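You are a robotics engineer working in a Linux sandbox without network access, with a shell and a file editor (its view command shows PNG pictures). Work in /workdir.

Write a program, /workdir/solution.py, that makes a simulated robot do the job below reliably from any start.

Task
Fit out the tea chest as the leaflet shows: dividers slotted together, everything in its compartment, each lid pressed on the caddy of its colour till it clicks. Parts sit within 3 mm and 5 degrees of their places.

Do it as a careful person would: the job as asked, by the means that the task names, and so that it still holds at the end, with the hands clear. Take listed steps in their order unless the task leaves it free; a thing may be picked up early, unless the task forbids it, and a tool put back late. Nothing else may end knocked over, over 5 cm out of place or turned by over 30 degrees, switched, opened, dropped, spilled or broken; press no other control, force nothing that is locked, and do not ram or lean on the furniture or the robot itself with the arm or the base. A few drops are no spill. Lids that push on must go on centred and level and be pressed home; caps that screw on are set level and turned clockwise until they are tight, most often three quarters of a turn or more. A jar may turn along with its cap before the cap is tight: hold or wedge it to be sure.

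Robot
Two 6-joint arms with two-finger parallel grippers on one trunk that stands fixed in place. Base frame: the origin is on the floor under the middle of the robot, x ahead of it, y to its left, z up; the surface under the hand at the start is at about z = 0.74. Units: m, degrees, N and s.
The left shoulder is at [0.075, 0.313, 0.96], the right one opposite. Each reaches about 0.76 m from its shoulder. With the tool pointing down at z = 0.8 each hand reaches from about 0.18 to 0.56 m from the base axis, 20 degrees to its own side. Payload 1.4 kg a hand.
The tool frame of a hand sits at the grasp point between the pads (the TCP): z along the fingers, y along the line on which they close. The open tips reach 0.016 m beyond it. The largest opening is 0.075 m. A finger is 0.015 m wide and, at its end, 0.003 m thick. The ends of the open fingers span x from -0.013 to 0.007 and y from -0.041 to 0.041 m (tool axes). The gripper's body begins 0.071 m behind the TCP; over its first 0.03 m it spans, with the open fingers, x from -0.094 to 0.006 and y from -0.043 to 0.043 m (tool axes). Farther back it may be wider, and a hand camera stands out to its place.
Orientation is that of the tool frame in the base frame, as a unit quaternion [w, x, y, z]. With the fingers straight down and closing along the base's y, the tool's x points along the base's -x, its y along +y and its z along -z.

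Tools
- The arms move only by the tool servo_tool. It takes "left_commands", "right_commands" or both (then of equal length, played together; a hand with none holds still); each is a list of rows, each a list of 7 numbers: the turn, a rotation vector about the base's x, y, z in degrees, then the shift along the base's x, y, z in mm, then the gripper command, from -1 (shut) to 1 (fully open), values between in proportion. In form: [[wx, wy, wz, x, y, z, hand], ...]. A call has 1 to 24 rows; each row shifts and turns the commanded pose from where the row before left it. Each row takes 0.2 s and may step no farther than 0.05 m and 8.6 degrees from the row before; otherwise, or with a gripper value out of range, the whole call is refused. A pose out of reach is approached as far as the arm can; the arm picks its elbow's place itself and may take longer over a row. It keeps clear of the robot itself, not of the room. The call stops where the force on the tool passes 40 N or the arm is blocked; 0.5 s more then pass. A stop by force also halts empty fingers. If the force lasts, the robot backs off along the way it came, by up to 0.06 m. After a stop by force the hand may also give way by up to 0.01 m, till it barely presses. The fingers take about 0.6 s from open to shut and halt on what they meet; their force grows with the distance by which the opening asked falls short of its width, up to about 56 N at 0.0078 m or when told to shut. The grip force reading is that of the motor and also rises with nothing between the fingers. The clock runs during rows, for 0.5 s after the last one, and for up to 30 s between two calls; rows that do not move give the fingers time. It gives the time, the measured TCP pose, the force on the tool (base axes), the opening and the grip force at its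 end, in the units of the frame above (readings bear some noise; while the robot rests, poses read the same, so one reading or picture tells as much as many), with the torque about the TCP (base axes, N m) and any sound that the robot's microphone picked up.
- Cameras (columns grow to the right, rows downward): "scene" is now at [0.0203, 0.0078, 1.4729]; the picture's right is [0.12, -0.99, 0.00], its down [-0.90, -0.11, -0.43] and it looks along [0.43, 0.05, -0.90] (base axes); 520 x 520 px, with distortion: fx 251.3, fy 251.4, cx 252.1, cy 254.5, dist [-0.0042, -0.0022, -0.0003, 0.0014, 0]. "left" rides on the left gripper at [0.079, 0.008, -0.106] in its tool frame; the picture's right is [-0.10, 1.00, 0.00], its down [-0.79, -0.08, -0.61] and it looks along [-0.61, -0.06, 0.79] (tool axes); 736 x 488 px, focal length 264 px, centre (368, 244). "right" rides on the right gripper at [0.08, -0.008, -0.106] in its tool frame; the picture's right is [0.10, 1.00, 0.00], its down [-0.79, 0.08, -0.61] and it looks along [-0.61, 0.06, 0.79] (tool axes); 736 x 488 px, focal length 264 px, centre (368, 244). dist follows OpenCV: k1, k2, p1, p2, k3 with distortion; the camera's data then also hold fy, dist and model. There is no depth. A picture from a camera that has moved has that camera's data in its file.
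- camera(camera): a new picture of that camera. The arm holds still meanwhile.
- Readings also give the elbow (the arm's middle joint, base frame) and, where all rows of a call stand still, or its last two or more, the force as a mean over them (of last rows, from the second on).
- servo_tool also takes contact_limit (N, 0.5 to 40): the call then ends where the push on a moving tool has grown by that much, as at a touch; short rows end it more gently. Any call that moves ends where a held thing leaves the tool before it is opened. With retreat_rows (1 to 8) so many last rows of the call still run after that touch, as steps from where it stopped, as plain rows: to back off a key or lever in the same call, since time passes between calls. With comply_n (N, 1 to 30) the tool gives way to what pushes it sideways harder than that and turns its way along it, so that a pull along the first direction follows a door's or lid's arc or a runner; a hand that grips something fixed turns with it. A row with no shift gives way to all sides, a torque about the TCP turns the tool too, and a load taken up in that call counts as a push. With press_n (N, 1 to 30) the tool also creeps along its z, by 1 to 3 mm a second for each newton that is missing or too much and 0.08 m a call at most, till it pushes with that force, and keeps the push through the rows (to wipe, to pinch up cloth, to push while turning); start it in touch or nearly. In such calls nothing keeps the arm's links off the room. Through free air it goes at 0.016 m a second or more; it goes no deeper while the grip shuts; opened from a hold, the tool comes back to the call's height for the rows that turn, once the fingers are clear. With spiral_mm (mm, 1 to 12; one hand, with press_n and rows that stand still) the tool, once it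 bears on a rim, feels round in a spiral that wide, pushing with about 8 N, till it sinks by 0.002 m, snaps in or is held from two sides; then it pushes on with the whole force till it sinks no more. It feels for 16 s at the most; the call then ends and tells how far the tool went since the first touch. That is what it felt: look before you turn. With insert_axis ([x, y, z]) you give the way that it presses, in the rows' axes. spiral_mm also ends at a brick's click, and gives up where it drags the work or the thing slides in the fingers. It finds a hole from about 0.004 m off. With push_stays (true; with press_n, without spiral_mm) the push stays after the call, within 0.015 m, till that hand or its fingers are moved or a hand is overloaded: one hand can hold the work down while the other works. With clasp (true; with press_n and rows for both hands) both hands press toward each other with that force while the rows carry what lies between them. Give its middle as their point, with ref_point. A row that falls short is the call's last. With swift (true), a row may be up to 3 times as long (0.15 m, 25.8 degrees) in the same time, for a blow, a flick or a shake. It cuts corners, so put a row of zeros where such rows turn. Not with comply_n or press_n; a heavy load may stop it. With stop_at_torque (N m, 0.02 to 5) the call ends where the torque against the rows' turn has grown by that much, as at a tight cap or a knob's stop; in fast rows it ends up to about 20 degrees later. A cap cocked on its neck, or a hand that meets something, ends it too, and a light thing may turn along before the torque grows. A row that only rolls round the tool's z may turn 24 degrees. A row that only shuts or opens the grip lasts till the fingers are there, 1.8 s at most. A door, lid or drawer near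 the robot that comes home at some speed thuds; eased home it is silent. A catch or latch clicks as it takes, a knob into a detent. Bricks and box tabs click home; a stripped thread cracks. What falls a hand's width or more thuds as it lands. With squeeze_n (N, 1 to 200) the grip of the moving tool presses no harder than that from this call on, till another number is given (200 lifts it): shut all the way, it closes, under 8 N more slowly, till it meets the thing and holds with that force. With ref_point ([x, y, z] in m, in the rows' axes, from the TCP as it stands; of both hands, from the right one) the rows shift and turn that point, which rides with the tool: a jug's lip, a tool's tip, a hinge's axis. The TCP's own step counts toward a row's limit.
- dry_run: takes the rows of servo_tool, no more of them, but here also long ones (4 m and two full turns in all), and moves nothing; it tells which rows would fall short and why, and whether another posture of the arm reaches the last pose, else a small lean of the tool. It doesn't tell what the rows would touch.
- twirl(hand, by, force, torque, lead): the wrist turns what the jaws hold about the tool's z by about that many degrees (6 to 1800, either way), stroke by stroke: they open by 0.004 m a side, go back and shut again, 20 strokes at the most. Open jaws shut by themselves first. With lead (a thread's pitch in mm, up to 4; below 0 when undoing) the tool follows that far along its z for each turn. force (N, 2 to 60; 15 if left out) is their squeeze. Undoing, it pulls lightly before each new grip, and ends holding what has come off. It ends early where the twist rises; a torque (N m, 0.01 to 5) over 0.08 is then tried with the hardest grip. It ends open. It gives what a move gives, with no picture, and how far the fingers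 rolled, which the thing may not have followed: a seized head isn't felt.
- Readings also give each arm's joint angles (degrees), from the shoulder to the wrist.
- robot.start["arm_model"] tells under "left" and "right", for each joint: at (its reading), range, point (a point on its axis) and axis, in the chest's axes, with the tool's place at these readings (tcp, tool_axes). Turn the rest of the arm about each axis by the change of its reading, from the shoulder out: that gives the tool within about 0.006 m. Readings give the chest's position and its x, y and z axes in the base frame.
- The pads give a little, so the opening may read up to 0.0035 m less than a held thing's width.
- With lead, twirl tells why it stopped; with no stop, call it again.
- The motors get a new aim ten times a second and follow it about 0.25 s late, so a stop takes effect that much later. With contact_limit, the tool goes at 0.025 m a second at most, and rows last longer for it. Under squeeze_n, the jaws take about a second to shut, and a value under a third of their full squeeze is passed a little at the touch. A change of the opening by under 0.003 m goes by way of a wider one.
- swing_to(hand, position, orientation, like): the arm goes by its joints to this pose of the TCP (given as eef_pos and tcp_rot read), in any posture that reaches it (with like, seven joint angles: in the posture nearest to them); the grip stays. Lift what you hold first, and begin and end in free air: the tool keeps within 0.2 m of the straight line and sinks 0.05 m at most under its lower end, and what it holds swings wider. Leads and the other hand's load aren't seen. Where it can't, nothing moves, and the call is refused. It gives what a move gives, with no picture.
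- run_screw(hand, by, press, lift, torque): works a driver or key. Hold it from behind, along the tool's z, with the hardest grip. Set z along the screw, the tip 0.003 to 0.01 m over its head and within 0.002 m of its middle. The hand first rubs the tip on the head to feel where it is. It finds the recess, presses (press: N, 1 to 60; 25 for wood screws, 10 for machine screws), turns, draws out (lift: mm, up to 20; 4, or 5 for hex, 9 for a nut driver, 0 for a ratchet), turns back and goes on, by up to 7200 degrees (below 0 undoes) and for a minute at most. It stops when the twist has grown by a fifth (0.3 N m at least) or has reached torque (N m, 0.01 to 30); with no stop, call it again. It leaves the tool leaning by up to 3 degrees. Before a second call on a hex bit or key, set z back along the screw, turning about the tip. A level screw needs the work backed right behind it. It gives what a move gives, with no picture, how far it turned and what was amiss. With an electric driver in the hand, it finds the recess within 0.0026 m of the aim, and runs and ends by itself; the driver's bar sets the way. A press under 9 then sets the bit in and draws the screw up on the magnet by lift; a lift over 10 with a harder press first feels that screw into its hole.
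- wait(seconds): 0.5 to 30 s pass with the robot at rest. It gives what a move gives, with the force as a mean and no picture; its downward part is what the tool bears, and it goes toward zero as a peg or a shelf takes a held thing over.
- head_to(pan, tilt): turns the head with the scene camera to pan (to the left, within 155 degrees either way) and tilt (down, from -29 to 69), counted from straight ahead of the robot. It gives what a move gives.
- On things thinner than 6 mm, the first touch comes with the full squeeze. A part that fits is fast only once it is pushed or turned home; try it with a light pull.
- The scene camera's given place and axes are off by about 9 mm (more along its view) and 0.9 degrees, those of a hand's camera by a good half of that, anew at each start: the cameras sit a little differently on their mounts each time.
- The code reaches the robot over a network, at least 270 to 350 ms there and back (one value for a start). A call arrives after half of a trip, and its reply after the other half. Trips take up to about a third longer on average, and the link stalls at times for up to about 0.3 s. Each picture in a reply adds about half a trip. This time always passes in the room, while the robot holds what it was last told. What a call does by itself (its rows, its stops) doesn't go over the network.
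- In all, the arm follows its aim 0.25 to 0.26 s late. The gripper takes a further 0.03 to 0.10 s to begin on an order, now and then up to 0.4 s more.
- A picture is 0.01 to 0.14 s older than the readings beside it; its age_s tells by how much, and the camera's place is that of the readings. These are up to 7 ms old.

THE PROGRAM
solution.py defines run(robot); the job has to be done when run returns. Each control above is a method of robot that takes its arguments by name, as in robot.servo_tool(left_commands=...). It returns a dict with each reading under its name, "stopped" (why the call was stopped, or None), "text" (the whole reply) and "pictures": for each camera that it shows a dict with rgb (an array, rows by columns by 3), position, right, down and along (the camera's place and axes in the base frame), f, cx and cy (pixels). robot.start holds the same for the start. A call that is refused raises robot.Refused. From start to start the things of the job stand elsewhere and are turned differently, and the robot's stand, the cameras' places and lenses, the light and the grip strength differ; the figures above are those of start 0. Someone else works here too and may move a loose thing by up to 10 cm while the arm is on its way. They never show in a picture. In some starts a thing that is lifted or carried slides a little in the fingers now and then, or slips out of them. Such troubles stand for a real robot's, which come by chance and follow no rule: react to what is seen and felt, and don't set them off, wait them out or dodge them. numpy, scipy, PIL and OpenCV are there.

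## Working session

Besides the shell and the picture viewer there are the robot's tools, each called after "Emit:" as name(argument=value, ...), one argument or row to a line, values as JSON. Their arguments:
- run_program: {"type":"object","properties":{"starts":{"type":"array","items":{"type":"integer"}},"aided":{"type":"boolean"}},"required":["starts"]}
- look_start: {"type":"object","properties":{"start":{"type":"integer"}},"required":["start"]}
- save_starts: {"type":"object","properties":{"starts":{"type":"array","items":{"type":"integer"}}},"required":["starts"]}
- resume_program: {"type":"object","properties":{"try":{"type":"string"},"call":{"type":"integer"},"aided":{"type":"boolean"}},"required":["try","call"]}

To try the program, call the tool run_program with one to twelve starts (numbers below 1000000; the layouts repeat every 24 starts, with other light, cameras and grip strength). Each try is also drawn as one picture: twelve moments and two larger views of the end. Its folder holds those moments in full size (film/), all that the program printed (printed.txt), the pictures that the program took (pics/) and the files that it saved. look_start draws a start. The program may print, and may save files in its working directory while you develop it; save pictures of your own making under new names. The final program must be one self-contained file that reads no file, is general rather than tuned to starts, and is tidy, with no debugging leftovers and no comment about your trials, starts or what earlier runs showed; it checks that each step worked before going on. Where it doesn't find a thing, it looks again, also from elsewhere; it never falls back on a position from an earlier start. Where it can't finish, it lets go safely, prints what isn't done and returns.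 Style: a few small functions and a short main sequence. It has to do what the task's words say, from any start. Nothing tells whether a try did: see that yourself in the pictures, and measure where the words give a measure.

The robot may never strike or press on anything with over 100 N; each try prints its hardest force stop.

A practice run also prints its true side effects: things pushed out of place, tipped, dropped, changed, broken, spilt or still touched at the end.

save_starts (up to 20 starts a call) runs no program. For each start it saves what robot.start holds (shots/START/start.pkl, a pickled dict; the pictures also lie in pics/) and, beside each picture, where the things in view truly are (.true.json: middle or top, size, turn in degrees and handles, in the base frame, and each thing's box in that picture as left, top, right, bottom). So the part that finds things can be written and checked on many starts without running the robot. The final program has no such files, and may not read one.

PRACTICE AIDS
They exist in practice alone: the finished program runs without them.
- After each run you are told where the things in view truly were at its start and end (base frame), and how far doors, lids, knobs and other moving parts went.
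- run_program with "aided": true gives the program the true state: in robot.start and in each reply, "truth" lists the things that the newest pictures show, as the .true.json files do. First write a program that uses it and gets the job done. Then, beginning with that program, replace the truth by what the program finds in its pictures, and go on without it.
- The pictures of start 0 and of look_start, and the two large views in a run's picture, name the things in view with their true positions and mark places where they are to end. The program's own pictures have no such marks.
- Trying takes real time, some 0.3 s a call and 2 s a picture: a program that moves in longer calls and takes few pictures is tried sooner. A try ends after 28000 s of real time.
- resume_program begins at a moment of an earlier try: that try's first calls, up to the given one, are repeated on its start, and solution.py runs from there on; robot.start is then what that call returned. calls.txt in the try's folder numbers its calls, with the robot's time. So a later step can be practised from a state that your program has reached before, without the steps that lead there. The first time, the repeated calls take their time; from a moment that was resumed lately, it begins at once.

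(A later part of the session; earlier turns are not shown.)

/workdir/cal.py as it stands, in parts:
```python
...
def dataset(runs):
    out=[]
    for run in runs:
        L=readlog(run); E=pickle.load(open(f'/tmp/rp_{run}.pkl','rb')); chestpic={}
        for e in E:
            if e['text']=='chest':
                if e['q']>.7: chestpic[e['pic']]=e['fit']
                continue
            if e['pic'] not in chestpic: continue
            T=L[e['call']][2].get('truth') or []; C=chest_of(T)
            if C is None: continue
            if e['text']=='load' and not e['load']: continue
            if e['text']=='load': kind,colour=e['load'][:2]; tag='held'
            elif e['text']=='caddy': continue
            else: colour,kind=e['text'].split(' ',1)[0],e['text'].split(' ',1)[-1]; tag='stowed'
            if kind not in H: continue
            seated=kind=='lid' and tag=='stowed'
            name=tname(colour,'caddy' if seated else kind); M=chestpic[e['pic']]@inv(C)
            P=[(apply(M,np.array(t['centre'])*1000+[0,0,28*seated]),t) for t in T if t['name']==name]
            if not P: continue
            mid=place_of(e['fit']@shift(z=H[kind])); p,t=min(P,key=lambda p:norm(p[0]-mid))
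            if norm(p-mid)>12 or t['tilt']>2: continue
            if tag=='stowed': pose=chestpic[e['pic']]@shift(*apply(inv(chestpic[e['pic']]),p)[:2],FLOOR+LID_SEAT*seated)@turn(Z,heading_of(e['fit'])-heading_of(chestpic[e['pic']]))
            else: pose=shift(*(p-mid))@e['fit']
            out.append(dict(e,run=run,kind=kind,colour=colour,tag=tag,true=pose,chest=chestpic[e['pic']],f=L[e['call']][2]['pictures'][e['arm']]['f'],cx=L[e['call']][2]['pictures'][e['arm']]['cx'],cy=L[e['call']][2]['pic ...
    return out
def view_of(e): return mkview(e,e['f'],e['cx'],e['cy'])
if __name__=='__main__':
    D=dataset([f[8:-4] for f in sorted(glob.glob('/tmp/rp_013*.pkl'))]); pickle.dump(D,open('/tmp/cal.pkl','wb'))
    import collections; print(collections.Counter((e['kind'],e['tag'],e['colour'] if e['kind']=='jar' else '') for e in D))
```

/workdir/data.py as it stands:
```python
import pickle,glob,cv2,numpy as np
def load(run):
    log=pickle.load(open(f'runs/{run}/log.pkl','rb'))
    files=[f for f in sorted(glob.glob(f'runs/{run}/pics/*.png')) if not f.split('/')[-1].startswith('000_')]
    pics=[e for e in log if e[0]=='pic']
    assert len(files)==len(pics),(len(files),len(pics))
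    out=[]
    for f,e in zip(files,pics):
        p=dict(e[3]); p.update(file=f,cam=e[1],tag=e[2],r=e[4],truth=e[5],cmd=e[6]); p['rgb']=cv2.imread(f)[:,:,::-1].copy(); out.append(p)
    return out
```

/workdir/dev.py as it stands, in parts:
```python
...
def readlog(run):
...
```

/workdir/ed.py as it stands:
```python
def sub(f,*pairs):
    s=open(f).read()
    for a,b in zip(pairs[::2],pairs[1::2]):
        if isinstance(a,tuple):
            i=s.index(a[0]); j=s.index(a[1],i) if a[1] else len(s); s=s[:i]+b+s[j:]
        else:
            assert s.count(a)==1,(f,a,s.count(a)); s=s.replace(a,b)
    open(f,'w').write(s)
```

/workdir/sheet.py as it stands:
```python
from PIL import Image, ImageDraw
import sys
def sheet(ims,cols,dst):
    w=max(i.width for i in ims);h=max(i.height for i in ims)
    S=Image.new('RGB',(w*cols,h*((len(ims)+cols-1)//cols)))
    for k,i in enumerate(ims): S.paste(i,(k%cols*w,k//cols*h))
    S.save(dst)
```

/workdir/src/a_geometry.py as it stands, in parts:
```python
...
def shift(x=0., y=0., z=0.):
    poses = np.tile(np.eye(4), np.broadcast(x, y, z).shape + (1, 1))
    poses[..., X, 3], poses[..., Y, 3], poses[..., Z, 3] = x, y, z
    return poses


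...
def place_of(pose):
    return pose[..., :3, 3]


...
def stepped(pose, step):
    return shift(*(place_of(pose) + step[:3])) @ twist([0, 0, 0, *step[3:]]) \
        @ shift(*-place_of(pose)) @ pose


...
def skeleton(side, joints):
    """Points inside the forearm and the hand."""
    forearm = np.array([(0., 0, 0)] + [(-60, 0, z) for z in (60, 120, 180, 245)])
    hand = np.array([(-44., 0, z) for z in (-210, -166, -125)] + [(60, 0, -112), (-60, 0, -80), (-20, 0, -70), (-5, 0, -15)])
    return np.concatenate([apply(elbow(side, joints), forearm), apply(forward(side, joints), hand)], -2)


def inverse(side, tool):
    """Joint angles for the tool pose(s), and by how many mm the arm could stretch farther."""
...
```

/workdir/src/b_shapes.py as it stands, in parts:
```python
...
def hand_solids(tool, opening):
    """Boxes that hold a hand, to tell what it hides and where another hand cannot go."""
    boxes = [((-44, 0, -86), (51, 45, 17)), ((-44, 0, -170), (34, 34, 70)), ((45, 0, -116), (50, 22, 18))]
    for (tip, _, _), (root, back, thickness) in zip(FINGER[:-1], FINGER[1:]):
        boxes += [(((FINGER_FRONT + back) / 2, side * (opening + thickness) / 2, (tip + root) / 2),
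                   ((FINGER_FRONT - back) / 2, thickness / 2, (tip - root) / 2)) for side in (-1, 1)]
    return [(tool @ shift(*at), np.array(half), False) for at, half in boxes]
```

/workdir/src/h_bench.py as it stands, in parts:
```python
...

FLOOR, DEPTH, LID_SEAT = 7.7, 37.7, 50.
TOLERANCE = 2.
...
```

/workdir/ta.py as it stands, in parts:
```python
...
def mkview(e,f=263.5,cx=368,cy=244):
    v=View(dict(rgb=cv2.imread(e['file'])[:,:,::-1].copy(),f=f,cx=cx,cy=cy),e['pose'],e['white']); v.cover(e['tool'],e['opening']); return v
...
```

```bash
cd /workdir && grep -h -B1 "did not get where" runs/013_start1/out.txt | cut -c1-200; python3 - <<'E'
from dev import *
for run,ks in(('013_start0',(390,391,392,393,394)),('013_start1',(905,906,907,908))):
    L=readlog(run)
    for k in ks:
        n,kw,r=L[k]; print(run,k,n,list(kw),r.get('right_joint angles'),r.get('right_eef_pos'),r.get('right_force'),[l for l in r['text'].split('\n') if 'hand' in l or 'arm' in l])
        if n=='servo_tool' and k in(392,907): print(np.array(list(kw.values())[0]))
E
```

```text
[907 p199 t1504]   move right 3 miss [-16.95  -0.91 -44.59  -0.25   5.05   0.44] F [-2.8 -1.3  0. ]
[907 p199 t1504] SETBACK the right arm did not get where it was sent
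013_start0 390 servo_tool ['right_commands'] [18.2, 38.5, 0.0, 59.1, 66.5, 91.8, -50.6] [0.5219, -0.1894, 0.9556] [2.2, 0.1, 0.8] []
013_start0 391 camera ['camera'] None None None []
013_start0 392 servo_tool ['right_commands'] [-3.4, 65.4, 0.0, 30.8, 71.5, 107.0, -70.4] [0.5967, -0.4203, 0.8845] [-19.2, 1.7, -3.9] []
[[ -0.     0.01   0.    -0.03  -0.01  -0.01   1.  ]
 [ -4.02   1.67  -1.    14.02 -34.85 -14.32   1.  ]
 [ -3.14   1.41  -0.84  10.5  -31.93 -11.58   1.  ]
 [ -3.     1.69  -0.77   7.79 -32.74 -11.81   1.  ]
 [ -2.84   1.97  -0.7    5.02 -33.3  -12.02   1.  ]
 [ -2.66   2.23  -0.64   2.21 -33.61 -12.2    1.  ]
 [ -2.45   2.47  -0.59  -0.61 -33.67 -12.36   1.  ]
 [ -2.23   2.7   -0.54  -3.42 -33.47 -12.49   1.  ]
 [  0.     0.     0.     0.     0.     0.     1.  ]
 [  0.     0.     0.     0.     0.     0.     1.  ]]
013_start0 393 servo_tool ['right_commands'] [-16.8, -25.9, 0.0, 115.9, 83.7, 81.0, -19.9] [0.1923, -0.3282, 1.0137] [0.9, -0.2, 3.5] []
013_start0 394 servo_tool ['right_commands'] [-7.5, -21.3, 0.0, 113.1, 75.9, 90.3, -7.2] [0.2367, -0.33, 1.0141] [-0.4, -0.4, -0.7] []
013_start1 905 servo_tool ['right_commands'] [14.6, 56.7, 0.0, 54.8, 56.6, 84.9, -20.8] [0.5439, -0.1752, 0.8261] [3.6, 0.3, 13.7] []
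013_start1 906 servo_tool ['right_commands'] [14.6, 59.2, 0.0, 55.4, 55.9, 84.5, -20.9] [0.5379, -0.1755, 0.8028] [3.8, 0.1, 6.2] []
013_start1 907 servo_tool ['right_commands'] [14.6, 60.6, 0.0, 52.3, 62.6, 83.4, -21.2] [0.5206, -0.1764, 0.8056] [-2.8, -1.3, 0.0] []
[[-0.22  1.24  0.25 -2.98 -0.87  3.95  0.49]
 [-0.06  0.78  0.04 -1.96 -0.4   8.17  0.49]
 [-0.06  0.78  0.04 -1.97 -0.38  8.17  0.49]
 [ 0.    0.   -0.    0.    0.    0.    0.49]]
013_start1 908 servo_tool ['right_commands'] [16.8, 63.5, 0.0, 36.9, 75.3, 85.8, -44.0] [0.539, -0.1743, 0.849] [1.6, 0.3, 1.0] []
```

```bash
cd /workdir && awk -v a=893 -v b=908 '{n=substr($1,2)+0} n>=a&&n<=b' runs/013_start1/out.txt | cut -c1-170 | grep -v examine;  python3 - <<'E'
from dev import *
L=readlog('013_start0')
def pose(r,h='right'):
    w,x,y,z=r[h+'_tcp_rot']; P=shift(*np.multiply(r[h+'_eef_pos'],1000)); P[:3,:3]=Rotation.from_quat([x,y,z,w]).as_matrix(); return P
P=pose(L[390][2]); print(inverse(-1,P))
for row in L[392][1]['right_commands']: P=stepped(P,np.array(row[3:6]+row[:3]))
print(inverse(-1,P),place_of(P)); print(inverse(-1,pose(L[392][2]))); print(L[392][2]['text'])
print(skeleton(-1,inverse(-1,pose(L[392][2]))[0]))
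print([(t['name'],t['centre']) for t in L[391][2]['truth']])
E
```

```text
[893 p198 t1486]     nudge [ 0.23  0.3  -1.    0.09 -0.1   0.05]
[894 p198 t1488]   move right 3 miss [-1.01 -0.62 15.93  0.24 -0.53 -0.07] F [-2.7 -0.7  5. ]
[895 p198 t1489]     nudge [-1.09 -0.8  14.53  0.43  0.01 -0.03]
[896 p198 t1490]     nudge [-0.4  -0.22 14.03  0.14 -0.2  -0.17]
[897 p198 t1491]     nudge [-0.01 -0.61 12.81  0.4  -0.24 -0.16]
[898 p198 t1493] gripped purple lid 45.70 [ 1.87  1.93 12.19 -0.17 -1.15 -0.1 ]
[898 p198 t1493] destination False [ 533.83 -180.71  792.57    0.2     0.23   37.44] tilt 10.66 margin 26.96
[899 p199 t1493]   chest right [-2.09  2.31 -4.25 -0.18  0.38  0.12] q 0.91 shown 0.64 [0.34 0.32 0.35 0.12 0.23 0.11]
[900 p199 t1495]     nudge [ 3.24 -0.67 -2.36 -0.34 -0.71 -0.11]
[901 p199 t1496]     nudge [ 3.33 -0.66 -2.18 -0.12 -0.64 -0.2 ]
[902 p199 t1497]     nudge [ 3.23 -0.66 -2.28 -0.08 -0.75 -0.21]
[903 p199 t1499]     nudge [ 3.62 -1.04 -1.79  0.03 -0.71 -0.2 ]
[904 p199 t1500]     nudge [ 3.45 -0.16 -2.07 -0.18 -0.54  0.13]
[905 p199 t1501]     nudge [ 2.93 -0.17 -2.08 -0.06 -0.86  0.  ]
[905 p199 t1501] release [ 2.59 -2.24 -0.58 -0.58 -0.64  0.  ]
[907 p199 t1504]   move right 3 miss [-16.95  -0.91 -44.59  -0.25   5.05   0.44] F [-2.8 -1.3  0. ]
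[907 p199 t1504] SETBACK the right arm did not get where it was sent
[907 p199 t1504] PLAN purple lid at y = -112 mm right 5.70
[908 p199 t1508]   move right 8 miss [-2.58  2.67 -0.56 -0.55  0.81 -0.04] F [1.6 0.3 1. ]
(array([ 18.24,  38.52,  59.15,  66.57,  91.9 , -50.63]), np.float64(39.95131293589765))
(array([ -3.76,  64.56,  35.65,  77.49, 107.69, -70.6 ]), np.float64(9.38860066289078)) [ 557.38 -422.99  868.8 ]
(array([ -3.39,  65.14,  31.25,  71.19, 107.04, -70.5 ]), np.float64(5.994979852897075))
clock: 756.4
left_eef_pos: [0.2299, 0.3299, 1.0244]
left_tcp_rot: [0.106, -0.003, 0.994, 0.015]
left_force: [1.0, 0.2, 0.8]
left_mean force: [0.66, 0.38, 0.33]
left_wrist_torque: [-0.01, -0.07, -0.02]
left_grip_width: 0.0748
left_grasp_force: 0.0
left_joint angles: [-8.0, -22.3, 0.0, 111.3, 78.7, 90.1, -7.6]
left_elbow: [-0.0172, 0.2884, 1.2045]
right_eef_pos: [0.5967, -0.4203, 0.8845]
right_tcp_rot: [-0.003, -0.53, 0.828, -0.182]
right_force: [-19.2, 1.7, -3.9]
right_mean force: [-16.06, 0.02, -3.11]
right_wrist_torque: [-0.04, -0.93, -0.03]
right_grip_width: 0.075
right_grasp_force: 0.1
right_joint angles: [-3.4, 65.4, 0.0, 30.8, 71.5, 107.0, -70.4]
right_elbow: [0.3216, -0.3162, 1.068]
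right joints allow a turn about the tool's z of: [0.0, -40.0]
chest position: [-0.0, 0.0002, 0.9601]
chest axes: [[1.0, 0.0, 0.0], [0.0, 1.0, 0.0], [0.0, 0.0, 1.0]]
head pan, tilt: [6.7, 64.6]
stops so far: 2, the hardest at 40 N
[[ 319.09 -315.33 1070.97]
 [ 385.28 -319.25 1123.92]
 [ 444.8  -322.77 1117.24]
 [ 504.33 -326.29 1110.57]
 [ 568.81 -330.11 1103.33]
 [ 576.49 -317.73 1071.87]
 [ 584.76 -331.14 1030.79]
 [ 592.47 -343.63  992.5 ]
 [ 549.36 -438.79 1000.95]
 [ 607.94 -343.31  947.32]
 [ 592.3  -381.43  945.9 ]
 [ 596.07 -411.35  897.52]]
[('long divider', [0.488, 0.246, 0.767]), ('short divider', [0.408, 0.288, 0.767]), ('short divider', [0.408, 0.338, 0.767]), ('short divider', [0.408, 0.388, 0.767]), ('short divider', [0.408, 0.438, 0.767]), ('green tea caddy', [0.543, 0.145, 0.778]), ('yellow tea caddy', [0.54, 0.093, 0.778]), ('red tea caddy', [0.539, 0.035, 0.778]), ('blue tea caddy', [0.539, -0.022, 0.778]), ('purple tea caddy', [0.54, -0.078, 0.778]), ('honey jar', [0.736, 0.432, 0.769]), ('creamer jar', [0.404, 0.542, 0.769]), ('pink sugar carton', [0.528, 0.323, 0.777]), ('creamer jar', [0.704, 0.258, 0.769]), ('honey jar', [0.585, 0.536, 0.769]), ('green caddy lid', [0.543, 0.145, 0.806])]
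```

```bash
cd /workdir && grep 013 /tmp/a.log; sed -i 's/^FLOOR, DEPTH, LID_SEAT = 7.7, 37.7, 50./FLOOR, DEPTH, LID_SEAT = 8., 37.7, 50./' src/h_bench.py; python3 - <<'E'
from ed import sub
sub('cal.py',"def view_of(e): return mkview(e,e['f'],e['cx'],e['cy'])","""def view_of(e):
    v=mkview(e,e['f'],e['cx'],e['cy'])
    if e['tag']=='held': v.covered=v.covered*0
    return v""","out.append(dict(e,run=run","if tag=='held': e=dict(e,solids=e['solids']+hand_solids(e['tool'],e['opening'])[3:])\n            out.append(dict(e,run=run")
E
timeout 200 python3 cal.py; timeout 380 python3 cal2.py
```

```text
013_start33 376
013_start46 254
Counter({('lid', 'stowed', ''): 86, ('caddy', 'held', ''): 59, ('caddy', 'stowed', ''): 30, ('jar', 'held', 'amber'): 19, ('jar', 'stowed', 'amber'): 19, ('jar', 'held', 'white'): 15, ('lid', 'held', ''): 14, ('jar', 'stowed', 'white'): 14, ('carton', 'held', ''): 10, ('carton', 'stowed', ''): 4})
14 r=23.77±0.09 rl=23.70±0.13 zl=-0.63±0.27 rt=23.22±0.12 zt=14.85±0.23 rn=23.79±0.14 zn=15.78±0.26 support 0.68 0.35 off [-0.01 -0.07 -0.01] [0.31 0.34 0.27]
86 r=23.75±0.05 rt=23.21±0.05 zt=15.06±0.10 rn=22.95±0.06 zn=15.72±0.12 rb=23.35±0.30 zb=-16.38±0.15 support 0.88 0.69 off [-0.05 -0.01  0.  ] [0.28 0.31 0.16]
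19 rf=20.91±0.12 zf=1.27±0.30 rb=21.20±0.06 rc=20.13±0.10 zc=45.47±0.21 rt=19.40±0.13 zt=57.34±0.19 rn=19.59±0.14 zn=57.83±0.21 z1=11.99±0.23 z2=30.25±0.20 support 0.73 0.57 off [-0.11  0.01  0.  ] [0.32 0.4  0.26]
19 rf=20.93±0.31 zf=1.15±1.33 rb=21.25±0.07 rc=20.02±0.10 zc=45.53±0.27 rt=19.38±0.13 zt=57.35±0.25 rn=19.11±0.11 zn=57.32±0.28 z1=11.73±0.43 z2=30.20±0.26 support 0.77 0.7 off [-0.05  0.11 -0.  ] [0.23 0.32 0.13]
38 rf=20.91±0.12 zf=1.28±0.28 rb=21.22±0.04 rc=20.00±0.07 zc=45.39±0.16 rt=19.38±0.09 zt=57.35±0.15 rn=19.24±0.08 zn=57.54±0.17 z1=11.98±0.19 z2=30.23±0.16 support 0.76 0.58 off [-0.08  0.06  0.  ] [0.28 0.37 0.21]
15 rf=21.11±0.14 zf=1.27±0.30 rb=21.20±0.07 rc=20.41±0.10 zc=45.17±0.21 rt=19.61±0.14 zt=57.20±0.20 rn=20.07±0.19 zn=56.87±0.24 z1=11.00±1.50 z2=31.00±1.50 support 0.65 0.35 off [-0.21 -0.19 -0.01] [0.55 0.34 0.41]
14 rf=20.61±0.33 zf=1.24±1.40 rb=21.10±0.09 rc=20.28±0.11 zc=45.65±0.29 rt=19.84±0.12 zt=57.21±0.25 rn=20.22±0.17 zn=56.68±0.31 z1=11.00±1.50 z2=31.00±1.50 support 0.77 0.63 off [-0.03 -0.13 -0.01] [0.28 0.25 0.14]
29 rf=21.06±0.13 zf=1.32±0.27 rb=21.16±0.05 rc=20.35±0.07 zc=45.38±0.17 rt=19.74±0.09 zt=57.17±0.16 rn=20.38±0.12 zn=56.91±0.19 z1=11.00±1.50 z2=31.00±1.50 support 0.69 0.34 off [-0.12 -0.15 -0.  ] [0.46 0.29 0.3 ]
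89 rf=22.86±0.06 zf=1.27±0.14 r=22.99±0.02 z1=11.67±0.10 z2=33.46±0.08 z3=48.80±0.08 rn=21.48±0.05 rt=19.64±0.02 zt=59.54±0.07 support 0.83 0.37 off [ 0.   -0.01  0.  ] [0.41 0.37 0.24]
```

```bash
cd /workdir && for f in runs/013*/out.txt; do awk '/has not clicked/{f=1} f&&/TRUTH held/{print FILENAME, $0; f=0}' $f; done | sed -E "s/\('long divider[^)]*\),? ?//; s/  +/ /g" | cut -c1-230; grep -h -A1 "heard" runs/013*/out.txt | grep -v -e TEXT -e '^--' | awk '{print $4,$5}' | sort | uniq -c;  grep -h "heard" runs/013*/out.txt | sed 's/.*heard/heard/' | sort | uniq -c
```

```text
runs/013_start0/out.txt [715 p197 t1393] TRUTH held blue lid [ 13.27 -70.92 74.71 -11.01 14.69 89.02] [('blue tea caddy', [0.534, -0.023, 0.778], -7.0, 0)]
runs/013_start0/out.txt [740 p201 t1442] TRUTH held blue lid [ 29.8 -50.88 89.5 0.09 -0.32 33.74] [('blue tea caddy', [0.535, -0.021, 0.778], -7.0, 0)]
runs/013_start1/out.txt [225 p62 t439] TRUTH held green lid [ 19.22 101.48 80.88 -0.84 3.34 61.23] [('green tea caddy', [0.539, 0.04, 0.778], -132.0, 0), ('green caddy lid', [0.53, 0.033, 0.832], 90.0, 5)]
runs/013_start1/out.txt [385 p94 t684] TRUTH held yellow lid [23.84 51.89 77.09 3.86 -5.98 45.55] [('yellow tea caddy', [0.541, -0.008, 0.778], 114.0, 0)]
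runs/013_start1/out.txt [653 p147 t1091] TRUTH held blue lid [ 23.97 -58.87 88.2 18.92 -15.79 97.24] [('blue tea caddy', [0.543, -0.12, 0.778], -107.0, 0)]
runs/013_start1/out.txt [672 p150 t1128] TRUTH held blue lid [ 24.04 -56.22 92.62 13.63 13.77 -80.82] [('blue tea caddy', [0.539, -0.121, 0.778], -108.0, 0)]
runs/013_start27/out.txt [426 p135 t793] TRUTH held green lid [ 30.49 112.79 99.79 7.31 -11.71 55.32] [('green tea caddy', [0.54, 0.144, 0.778], -58.0, 0), ('green caddy lid', [0.54, 0.142, 0.851], 39.0, 15)]
runs/013_start27/out.txt [490 p145 t914] TRUTH held yellow lid [26.35 58.08 97.41 4.18 -9.18 38.06] [('yellow tea caddy', [0.537, 0.091, 0.778], 4.0, 0)]
runs/013_start30/out.txt [691 p188 t1175] TRUTH held purple lid [ 22.04 -114.84 83.92 5.29 -8.19 49.68] [('purple tea caddy', [0.594, -0.228, 0.778], -41.0, 0)]
runs/013_start31/out.txt [646 p181 t1070] TRUTH held blue lid [ 24.51 -57.74 94.99 5.19 -8.25 55.88] [('blue tea caddy', [0.542, -0.174, 0.778], -47.0, 0)]
runs/013_start31/out.txt [662 p183 t1100] TRUTH held blue lid [ 24.95 -58.21 87.73 -4.13 -8.25 -54.22] [('blue tea caddy', [0.538, -0.175, 0.778], -47.0, 0)]
runs/013_start31/out.txt [777 p207 t1287] TRUTH held purple lid [ 31.49 -106.69 99.41 -4.33 -11.05 -47.98] [('purple tea caddy', [0.539, -0.229, 0.778], -39.0, 0)]
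      2 chest right
     29 press 12
      5 press 17
      8 press 6
     42 heard: snap
      1 heard: snap stopped in row 3 (right hand): the force on the tool passed its limit at 40 N (the readings are from after the stop); the commanded pose is now the measured one
      1 heard: snap stopped in row 8 (right hand): the arm was blocked; the commanded pose is now the measured one
```

```bash
cd /workdir && ls && wc -l src/* && cat mk.sh && cat src/a_geometry.py src/b_shapes.py
```

```text
__pycache__
cal.py
cal2.py
cal3.py
cal4.py
cal5.py
cams.pkl
crop.py
data.py
dev.py
ed.py
ev.py
fit0.py
fit2.pkl
kin.py
lagdata.py
layouts.pkl
lg.sh
lib0.py
lids.pkl
m1.py
m2.py
m3.py
mk.sh
mock.py
mock2.py
old
pics
prof.py
rp.py
runs
sh.py
sheet.py
shots
slips.py
solution.py
src
start0
t1.py
t2.py
t3.py
t4.py
t5.py
t6.py
t7.py
t7all.sh
t8.py
t9.py
ta.py
tb.py
tc.py
td.py
te.py
tf.py
tg.py
th.py
v
zdev.py
  162 src/a_geometry.py
  181 src/b_shapes.py
  301 src/c_vision.py
  240 src/d_arm.py
  153 src/e_survey.py
  150 src/f_detect.py
  114 src/g_plan.py
  186 src/h_bench.py
  200 src/i_skills.py
  112 src/z_main.py
 1799 total
# usage: sh mk.sh [main file]
cat src/[a-y]_*.py ${1:-src/z_main.py} zdev.py > solution.py; python3 -m py_compile solution.py
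"""Fits out the tea chest: dividers, caddies, lids, then the jars and the carton.

Lengths are in mm, angles in degrees, and a pose is a 4 x 4 matrix in the base frame.
The arms' readings are only roughly true, so each arm is first calibrated against the
chest, and every grasp and placement is then aimed from pictures of the hand cameras.
"""
import contextlib
import copy
import itertools

import cv2
import numpy as np
from scipy.optimize import least_squares
from scipy.spatial.transform import Rotation

cv2.setNumThreads(1)
X, Y, Z = 0, 1, 2
RANDOM = np.random.default_rng(1)


class Setback(Exception):
    """A step did not work out and has to be planned anew."""


# ---------------------------------------------------------------- geometry

def shift(x=0., y=0., z=0.):
    poses = np.tile(np.eye(4), np.broadcast(x, y, z).shape + (1, 1))
    poses[..., X, 3], poses[..., Y, 3], poses[..., Z, 3] = x, y, z
    return poses


def turn(axis, angle):
    angle = np.radians(angle)
    a, b = (axis + 1) % 3, (axis + 2) % 3
    poses = np.tile(np.eye(4), angle.shape + (1, 1))
    poses[..., a, a] = poses[..., b, b] = np.cos(angle)
    poses[..., b, a], poses[..., a, b] = np.sin(angle), -np.sin(angle)
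    return poses


def twist(vector):
    """The pose(s) of a shift and a rotation vector, given as six numbers."""
    vector = np.array(vector, float)
    poses = shift(*vector[..., :3].T)
    poses[..., :3, :3] = Rotation.from_rotvec(vector[..., 3:], degrees=True).as_matrix()
    return poses


def untwist(pose):
    rotation = Rotation.from_matrix(pose[..., :3, :3]).as_rotvec(degrees=True)
    return np.concatenate([pose[..., :3, 3], rotation], -1)


def inv(pose):
    return np.linalg.inv(pose)


def norm(vectors):
    return np.sqrt(np.einsum("...i,...i", vectors, vectors))


def unit(vectors):
    return vectors / np.maximum(norm(vectors), 1e-9)[..., None]


def place_of(pose):
    return pose[..., :3, 3]


def rotate(pose, vectors):
    return vectors @ np.swapaxes(pose[..., :3, :3], -1, -2)


def apply(pose, points):
    """Points in the frame of one pose, or of each of many, as seen from outside."""
    return rotate(pose, points) + (pose[..., None, :3, 3] if pose.ndim > 2 else pose[:3, 3])


def step_between(a, b):
    """The shift and the rotation vector, in base axes, that lead from pose a to pose b."""
    return np.concatenate([place_of(b) - place_of(a), untwist(b @ inv(a))[..., 3:]], -1)


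def stepped(pose, step):
    return shift(*(place_of(pose) + step[:3])) @ twist([0, 0, 0, *step[3:]]) \
        @ shift(*-place_of(pose)) @ pose


def heading_of(pose):
    return np.degrees(np.arctan2(pose[..., Y, X], pose[..., X, X]))


def lean_of(pose):
    return np.degrees(np.arccos(np.clip(pose[..., Z, Z], -1, 1)))


def grid(*axes):
    """All combinations of the values, as one flat array for each axis."""
    return [values.ravel() for values in np.meshgrid(*axes, indexing="ij")]


def pointing(heading, tilt):
    """The tool's attitude with the fingers tilted from straight down toward a heading."""
    return turn(Z, heading) @ turn(Y, 180. - np.asarray(tilt))


# ---------------------------------------------------------------- kinematics

LOWEST = np.array([-148., -88, 2, -88, 2, -118])
HIGHEST = np.array([173., 118, 175, 88, 178, 118])
UPPER_ARM, FOREARM, WRIST = 264., np.hypot(60, 245), 74.
ELBOW_BEND = np.degrees(np.arctan2(60, 245))
HAND = (44., 0., 166.3)


def shoulder(side):
    return np.array([60., 300. * side, 960.])


def elbow(side, joints):
    q = np.moveaxis(joints, -1, 0)
    return (shift(*shoulder(side)) @ turn(Z, -side * q[0]) @ shift(x=20)
            @ turn(Y, q[1]) @ shift(z=UPPER_ARM) @ turn(Y, q[2]))


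def forward(side, joints):
    q = np.moveaxis(joints, -1, 0)
    return (elbow(side, joints) @ shift(-60, 0, 245) @ turn(Y, q[3]) @ shift(z=WRIST)
            @ turn(X, -side * q[4]) @ turn(Y, q[5]) @ turn(X, 90. * side) @ shift(*HAND))


def skeleton(side, joints):
    """Points inside the forearm and the hand."""
    forearm = np.array([(0., 0, 0)] + [(-60, 0, z) for z in (60, 120, 180, 245)])
    hand = np.array([(-44., 0, z) for z in (-210, -166, -125)] + [(60, 0, -112), (-60, 0, -80), (-20, 0, -70), (-5, 0, -15)])
    return np.concatenate([apply(elbow(side, joints), forearm), apply(forward(side, joints), hand)], -2)


def inverse(side, tool):
    """Joint angles for the tool pose(s), and by how many mm the arm could stretch farther."""
    wrist = place_of(tool @ inv(shift(*HAND))) - shoulder(side)
    bearing = np.degrees(np.arctan2(wrist[..., Y], wrist[..., X]))
    m = turn(Z, -bearing) @ tool @ turn(X, -90. * side)
    pitch = np.arctan2(-side * m[..., 0, 1], -side * m[..., 2, 1]) % (2 * np.pi)
    swing = np.arccos(np.clip(m[..., 1, 1], -1, 1))
    roll = np.arctan2(-side * m[..., 1, 0], side * m[..., 1, 2])
    out = norm(wrist[..., :2]) - 20 - WRIST * np.sin(pitch)
    up = wrist[..., Z] - WRIST * np.cos(pitch)
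    span = np.hypot(out, up)
    cosine = (span ** 2 - UPPER_ARM ** 2 - FOREARM ** 2) / (2 * UPPER_ARM * FOREARM)
    bend = np.arccos(np.clip(cosine, -1, 1))
    lift = np.arctan2(out, up) - np.arctan2(FOREARM * np.sin(bend),
                                            UPPER_ARM + FOREARM * np.cos(bend))
    elbow = bend + np.radians(ELBOW_BEND)
    rest = np.degrees([lift, elbow, pitch - lift - elbow, swing, roll])
    return np.stack([-side * bearing, *rest], -1), UPPER_ARM + FOREARM - span


def jacobian(side, joints):
    """The tool's shift and turn for one degree of each joint, as columns."""
    return step_between(forward(side, joints), forward(side, joints + .01 * np.eye(6))).T / .01


# ---------------------------------------------------------------- shapes

# Colours as hue, its spread, and the ranges of saturation and of brightness (table = 1).
COLOURS = {
    "brown": (25, 9, (.17, .8), (.04, .85)), "wood": (44, 6, (.35, 1.15), (.15, 1.6)),
    "green": (136, 22, (.3, 9), (.08, 9)), "yellow": (55, 7, (.85, 9), (.15, 9)),
    "red": (4, 9, (.55, 9), (.15, 9)), "blue": (211, 16, (.35, 9), (.08, 9)),
    "purple": (280, 18, (.25, 9), (.08, 9)), "pink": (-24, 13, (.2, .75), (.2, 9)),
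    "amber": (41, 7, (.95, 9), (.15, 9)), "dark": (0, 999, (-1, .6), (-1, .33)),
    "white": (0, 999, (-1, .2), (.4, 9)), "honey": (39, 6, (.5, 9), (.15, 9)),
    "grey": (0, 999, (-1, .45), (-1, .52)),
}
EDGE_STEP = 3.
CIRCLE = turn(Z, np.arange(0, 360, 8))[:, :3, X]


def samples(points, along, outward, colour):
    """Edge samples as rows: point, direction, the side facing out, and the colour inside."""
    rows = np.empty((len(points), 10))
    rows[:, :3], rows[:, 3:6], rows[:, 6:9] = points, along, outward
    rows[:, 9] = list(COLOURS).index(colour) if colour else -1
    return [rows]


def line(start, end, outward, colour=None, step=EDGE_STEP):
    span = np.subtract(end, start)
    count = int(np.clip(norm(span) / step, 2, 50))
    return samples(start + np.outer((np.arange(count) + .5) / count, span), unit(span), outward, colour)


def box_edges(eye, low, high, colour):
    """The edges of a box that show from the eye; those of its outline bear its colour."""
    corners, edges = np.array([low, high], float), []
    for along, i, j in itertools.product(range(3), (0, 1), (0, 1)):
        a, b = (along + 1) % 3, (along + 2) % 3
        ends, outward = corners.copy(), np.zeros(3)
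        ends[:, a], ends[:, b] = corners[i, a], corners[j, b]
        outward[a], outward[b] = 2 * i - 1, 2 * j - 1
        ray = eye - ends.mean(0)
        widths = (ray * outward)[[a, b]] * (corners[1] - corners[0])[[b, a]] / (ray @ ray)
        if widths.min() > .012:
            edges += line(*ends, outward, step=2 * EDGE_STEP)
        elif widths.max() > 0 > widths.min():
            edges += line(*ends, outward, colour)
    return edges


def rim_edges(eye, radius, height, up, colour, cap=None, flat=True):
    """The circle that ends a cylinder at its top (up = 1) or foot; if flat, an end face shows."""
    points, along = CIRCLE * radius + [0, 0, height], np.cross([0, 0, 1], CIRCLE)
    near = np.sum((eye - points) * CIRCLE, 1) > 0
    if not flat or (eye[Z] - height) * up <= 0:
        return samples(points[near], along[near], (0, 0, up), colour)
    return (samples(points[near], along[near], CIRCLE[near], None if cap == colour else cap)
            + samples(points[~near], along[~near], CIRCLE[~near], cap))


def wall_edges(eye, radius, low, high, colour):
    """The two straight outlines of a cylinder."""
    if norm(eye[:2]) < 1.2 * radius:
        return []
    edges, spread = [], np.arccos(radius / norm(eye[:2]))
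    for angle in np.arctan2(eye[Y], eye[X]) + np.array([spread, -spread]):
        radial = np.array([np.cos(angle), np.sin(angle), 0])
        edges += line(radial * radius + [0, 0, low], radial * radius + [0, 0, high], radial, colour)
    return edges


def band_edges(eye, radius, low, high, colour):
    return (wall_edges(eye, radius, low, high, colour)
            + rim_edges(eye, radius, low, -1, colour, flat=False)
            + rim_edges(eye, radius, high, 1, colour, flat=False))


def chest_edges(eye, colour):
    edges = box_edges(eye, (-64.85, -149, 0), (64.85, 149, 45.2), colour)
    if -65 - eye[X] > .25 * norm(eye) ** 2 / 200:
        corners = np.array([(-65.6, y, z) for y, z in ((-40, 11.6), (40, 11.6), (40, 34.7), (-40, 34.7))])
        for start, end in zip(corners, np.roll(corners, 1, 0)):
            edges += line(start, end, (start + end) / 2 - corners.mean(0), "wood")
    return edges


def long_edges(eye, colour):
    return box_edges(eye, (-141.5, -2, 0), (141.5, 2, 38), colour)


def short_edges(eye, colour):
    return box_edges(eye, (-57.5, -2, 0), (57.5, 2, 38), colour)


def carton_edges(eye, colour):
    return box_edges(eye, (-23.3, -23.3, 0), (23.3, 23.3, 57.8), colour)


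def lid_edges(eye, colour):
    return (wall_edges(eye, 23.7, 0, 15, colour) + rim_edges(eye, 23.7, -.6, -1, colour, colour)
            + rim_edges(eye, 23.2, 15.6, 1, colour, colour))


def seated_lid_edges(eye, colour):
    """A lid on its caddy, whose upper band has the lid's colour."""
    return (wall_edges(eye, 23.7, 0, 15, colour) + rim_edges(eye, 23.2, 15.6, 1, colour, colour)
            + wall_edges(eye, 23, -16, -2, colour) + rim_edges(eye, 23, -16.3, -1, colour, flat=False))


def caddy_edges(eye, colour):
    return (rim_edges(eye, 22.9, 1.1, -1, colour) + wall_edges(eye, 23, 1, 10, colour)
            + rim_edges(eye, 23, 11.5, 1, colour, flat=False) + wall_edges(eye, 23, 12, 33, None)
            + band_edges(eye, 23, 33.3, 48.6, colour) + wall_edges(eye, 21.55, 50, 58, None)
            + rim_edges(eye, 19.75, 59.4, 1, None, "dark"))


def jar_edges(eye, colour):
    body, cap, top, label, radius, crown = colour, colour, colour, [], 20.4, (20.1, 56.7)
    if colour == "amber":
        body, cap, top, radius, crown = "honey", "dark", "grey", 19.9, (19.4, 57.5)
        label = rim_edges(eye, 21.2, 11.9, 1, body, flat=False) + rim_edges(eye, 21.2, 30.2, -1, body, flat=False)
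    return (rim_edges(eye, 21, 1.2, -1, body, body) + wall_edges(eye, 21.2, 1, 11, body) + label
            + wall_edges(eye, 21.2, 12, 30, None) + wall_edges(eye, 21.2, 31, 41, body)
            + rim_edges(eye, radius, 45.3, -1, cap, flat=False) + wall_edges(eye, radius, 46, 56, cap)
            + rim_edges(eye, *crown, 1, top, top))


# Each kind's edges, its size, and whether it is round. Its origin is the middle of its foot.
KINDS = {
    "chest": (chest_edges, (130, 298, 45), False),
    "long divider": (long_edges, (283, 4, 38), False),
    "short divider": (short_edges, (115, 4, 38), False),
    "carton": (carton_edges, (47, 47, 58), False),
    "caddy": (caddy_edges, (46, 46, 60), True),
    "lid": (lid_edges, (49, 49, 16), True),
    "jar": (jar_edges, (42, 42, 58), True),
}

# A finger's cross-sections: place along the tool's z, back edge along x, thickness.
FINGER = np.array([(16, -3, 2.9), (0, -17, 5.7), (-10.6, -28, 7.6), (-36, -53, 18.3),
                   (-46.5, -71, 22.6), (-58, -94, 23.5), (-70, -94, 24)])
FINGER_FRONT = 6.9
FULL_OPENING = 75.


def finger_sections(opening):
    """The corners of both fingers' cross-sections, as [finger, section, corner, xyz]."""
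    return np.array([[[(x, side * (opening / 2 + y), z)
                       for x in (FINGER_FRONT, back) for y in (0, thickness)]
                      for z, back, thickness in FINGER] for side in (-1, 1)])


def finger_edges(opening):
    """The fingers' outlines as their own camera sees them."""
    edges = []
    for side, finger in zip((-1, 1), finger_sections(opening)):
        edges += line(finger[0, 1], finger[2, 1], (0, side, 0), "dark", 2)
        edges += line(finger[2, 1], finger[4, 1], (0, side, 0), "dark")
        edges += line((-14.5, side * opening / 2, 3), (-46, side * (opening / 2 + 2.2), -28),
                      (0, -side, 0), "dark")
    return edges


def hand_points(opening):
    """Points on the fingers, the gripper's body, the wrist and the camera, in the tool frame."""
    sections = finger_sections(opening)
    tips = [sections[:, 0] + share * (sections[:, 1] - sections[:, 0]) for share in (.3, .6)]
    sections = np.concatenate([np.stack(tips, 1), sections, (sections[:, 2:3] + sections[:, 3:4]) / 2], 1)
    middles = (sections[:, :, :2] + sections[:, :, 2:]) / 2
    body = grid((-94, -44, 7), (-44, 0, 44), (-71, -100))
    wrist = grid((-76, -12), (-32, 32), (-150, -200))
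    camera = grid((66, 94), (-22, 22), (-98, -128))
    return np.vstack([sections.reshape(-1, 3), middles.reshape(-1, 3), *map(np.transpose, (body, wrist, camera))])


def hand_solids(tool, opening):
    """Boxes that hold a hand, to tell what it hides and where another hand cannot go."""
    boxes = [((-44, 0, -86), (51, 45, 17)), ((-44, 0, -170), (34, 34, 70)), ((45, 0, -116), (50, 22, 18))]
    for (tip, _, _), (root, back, thickness) in zip(FINGER[:-1], FINGER[1:]):
        boxes += [(((FINGER_FRONT + back) / 2, side * (opening + thickness) / 2, (tip + root) / 2),
                   ((FINGER_FRONT - back) / 2, thickness / 2, (tip - root) / 2)) for side in (-1, 1)]
    return [(tool @ shift(*at), np.array(half), False) for at, half in boxes]
```

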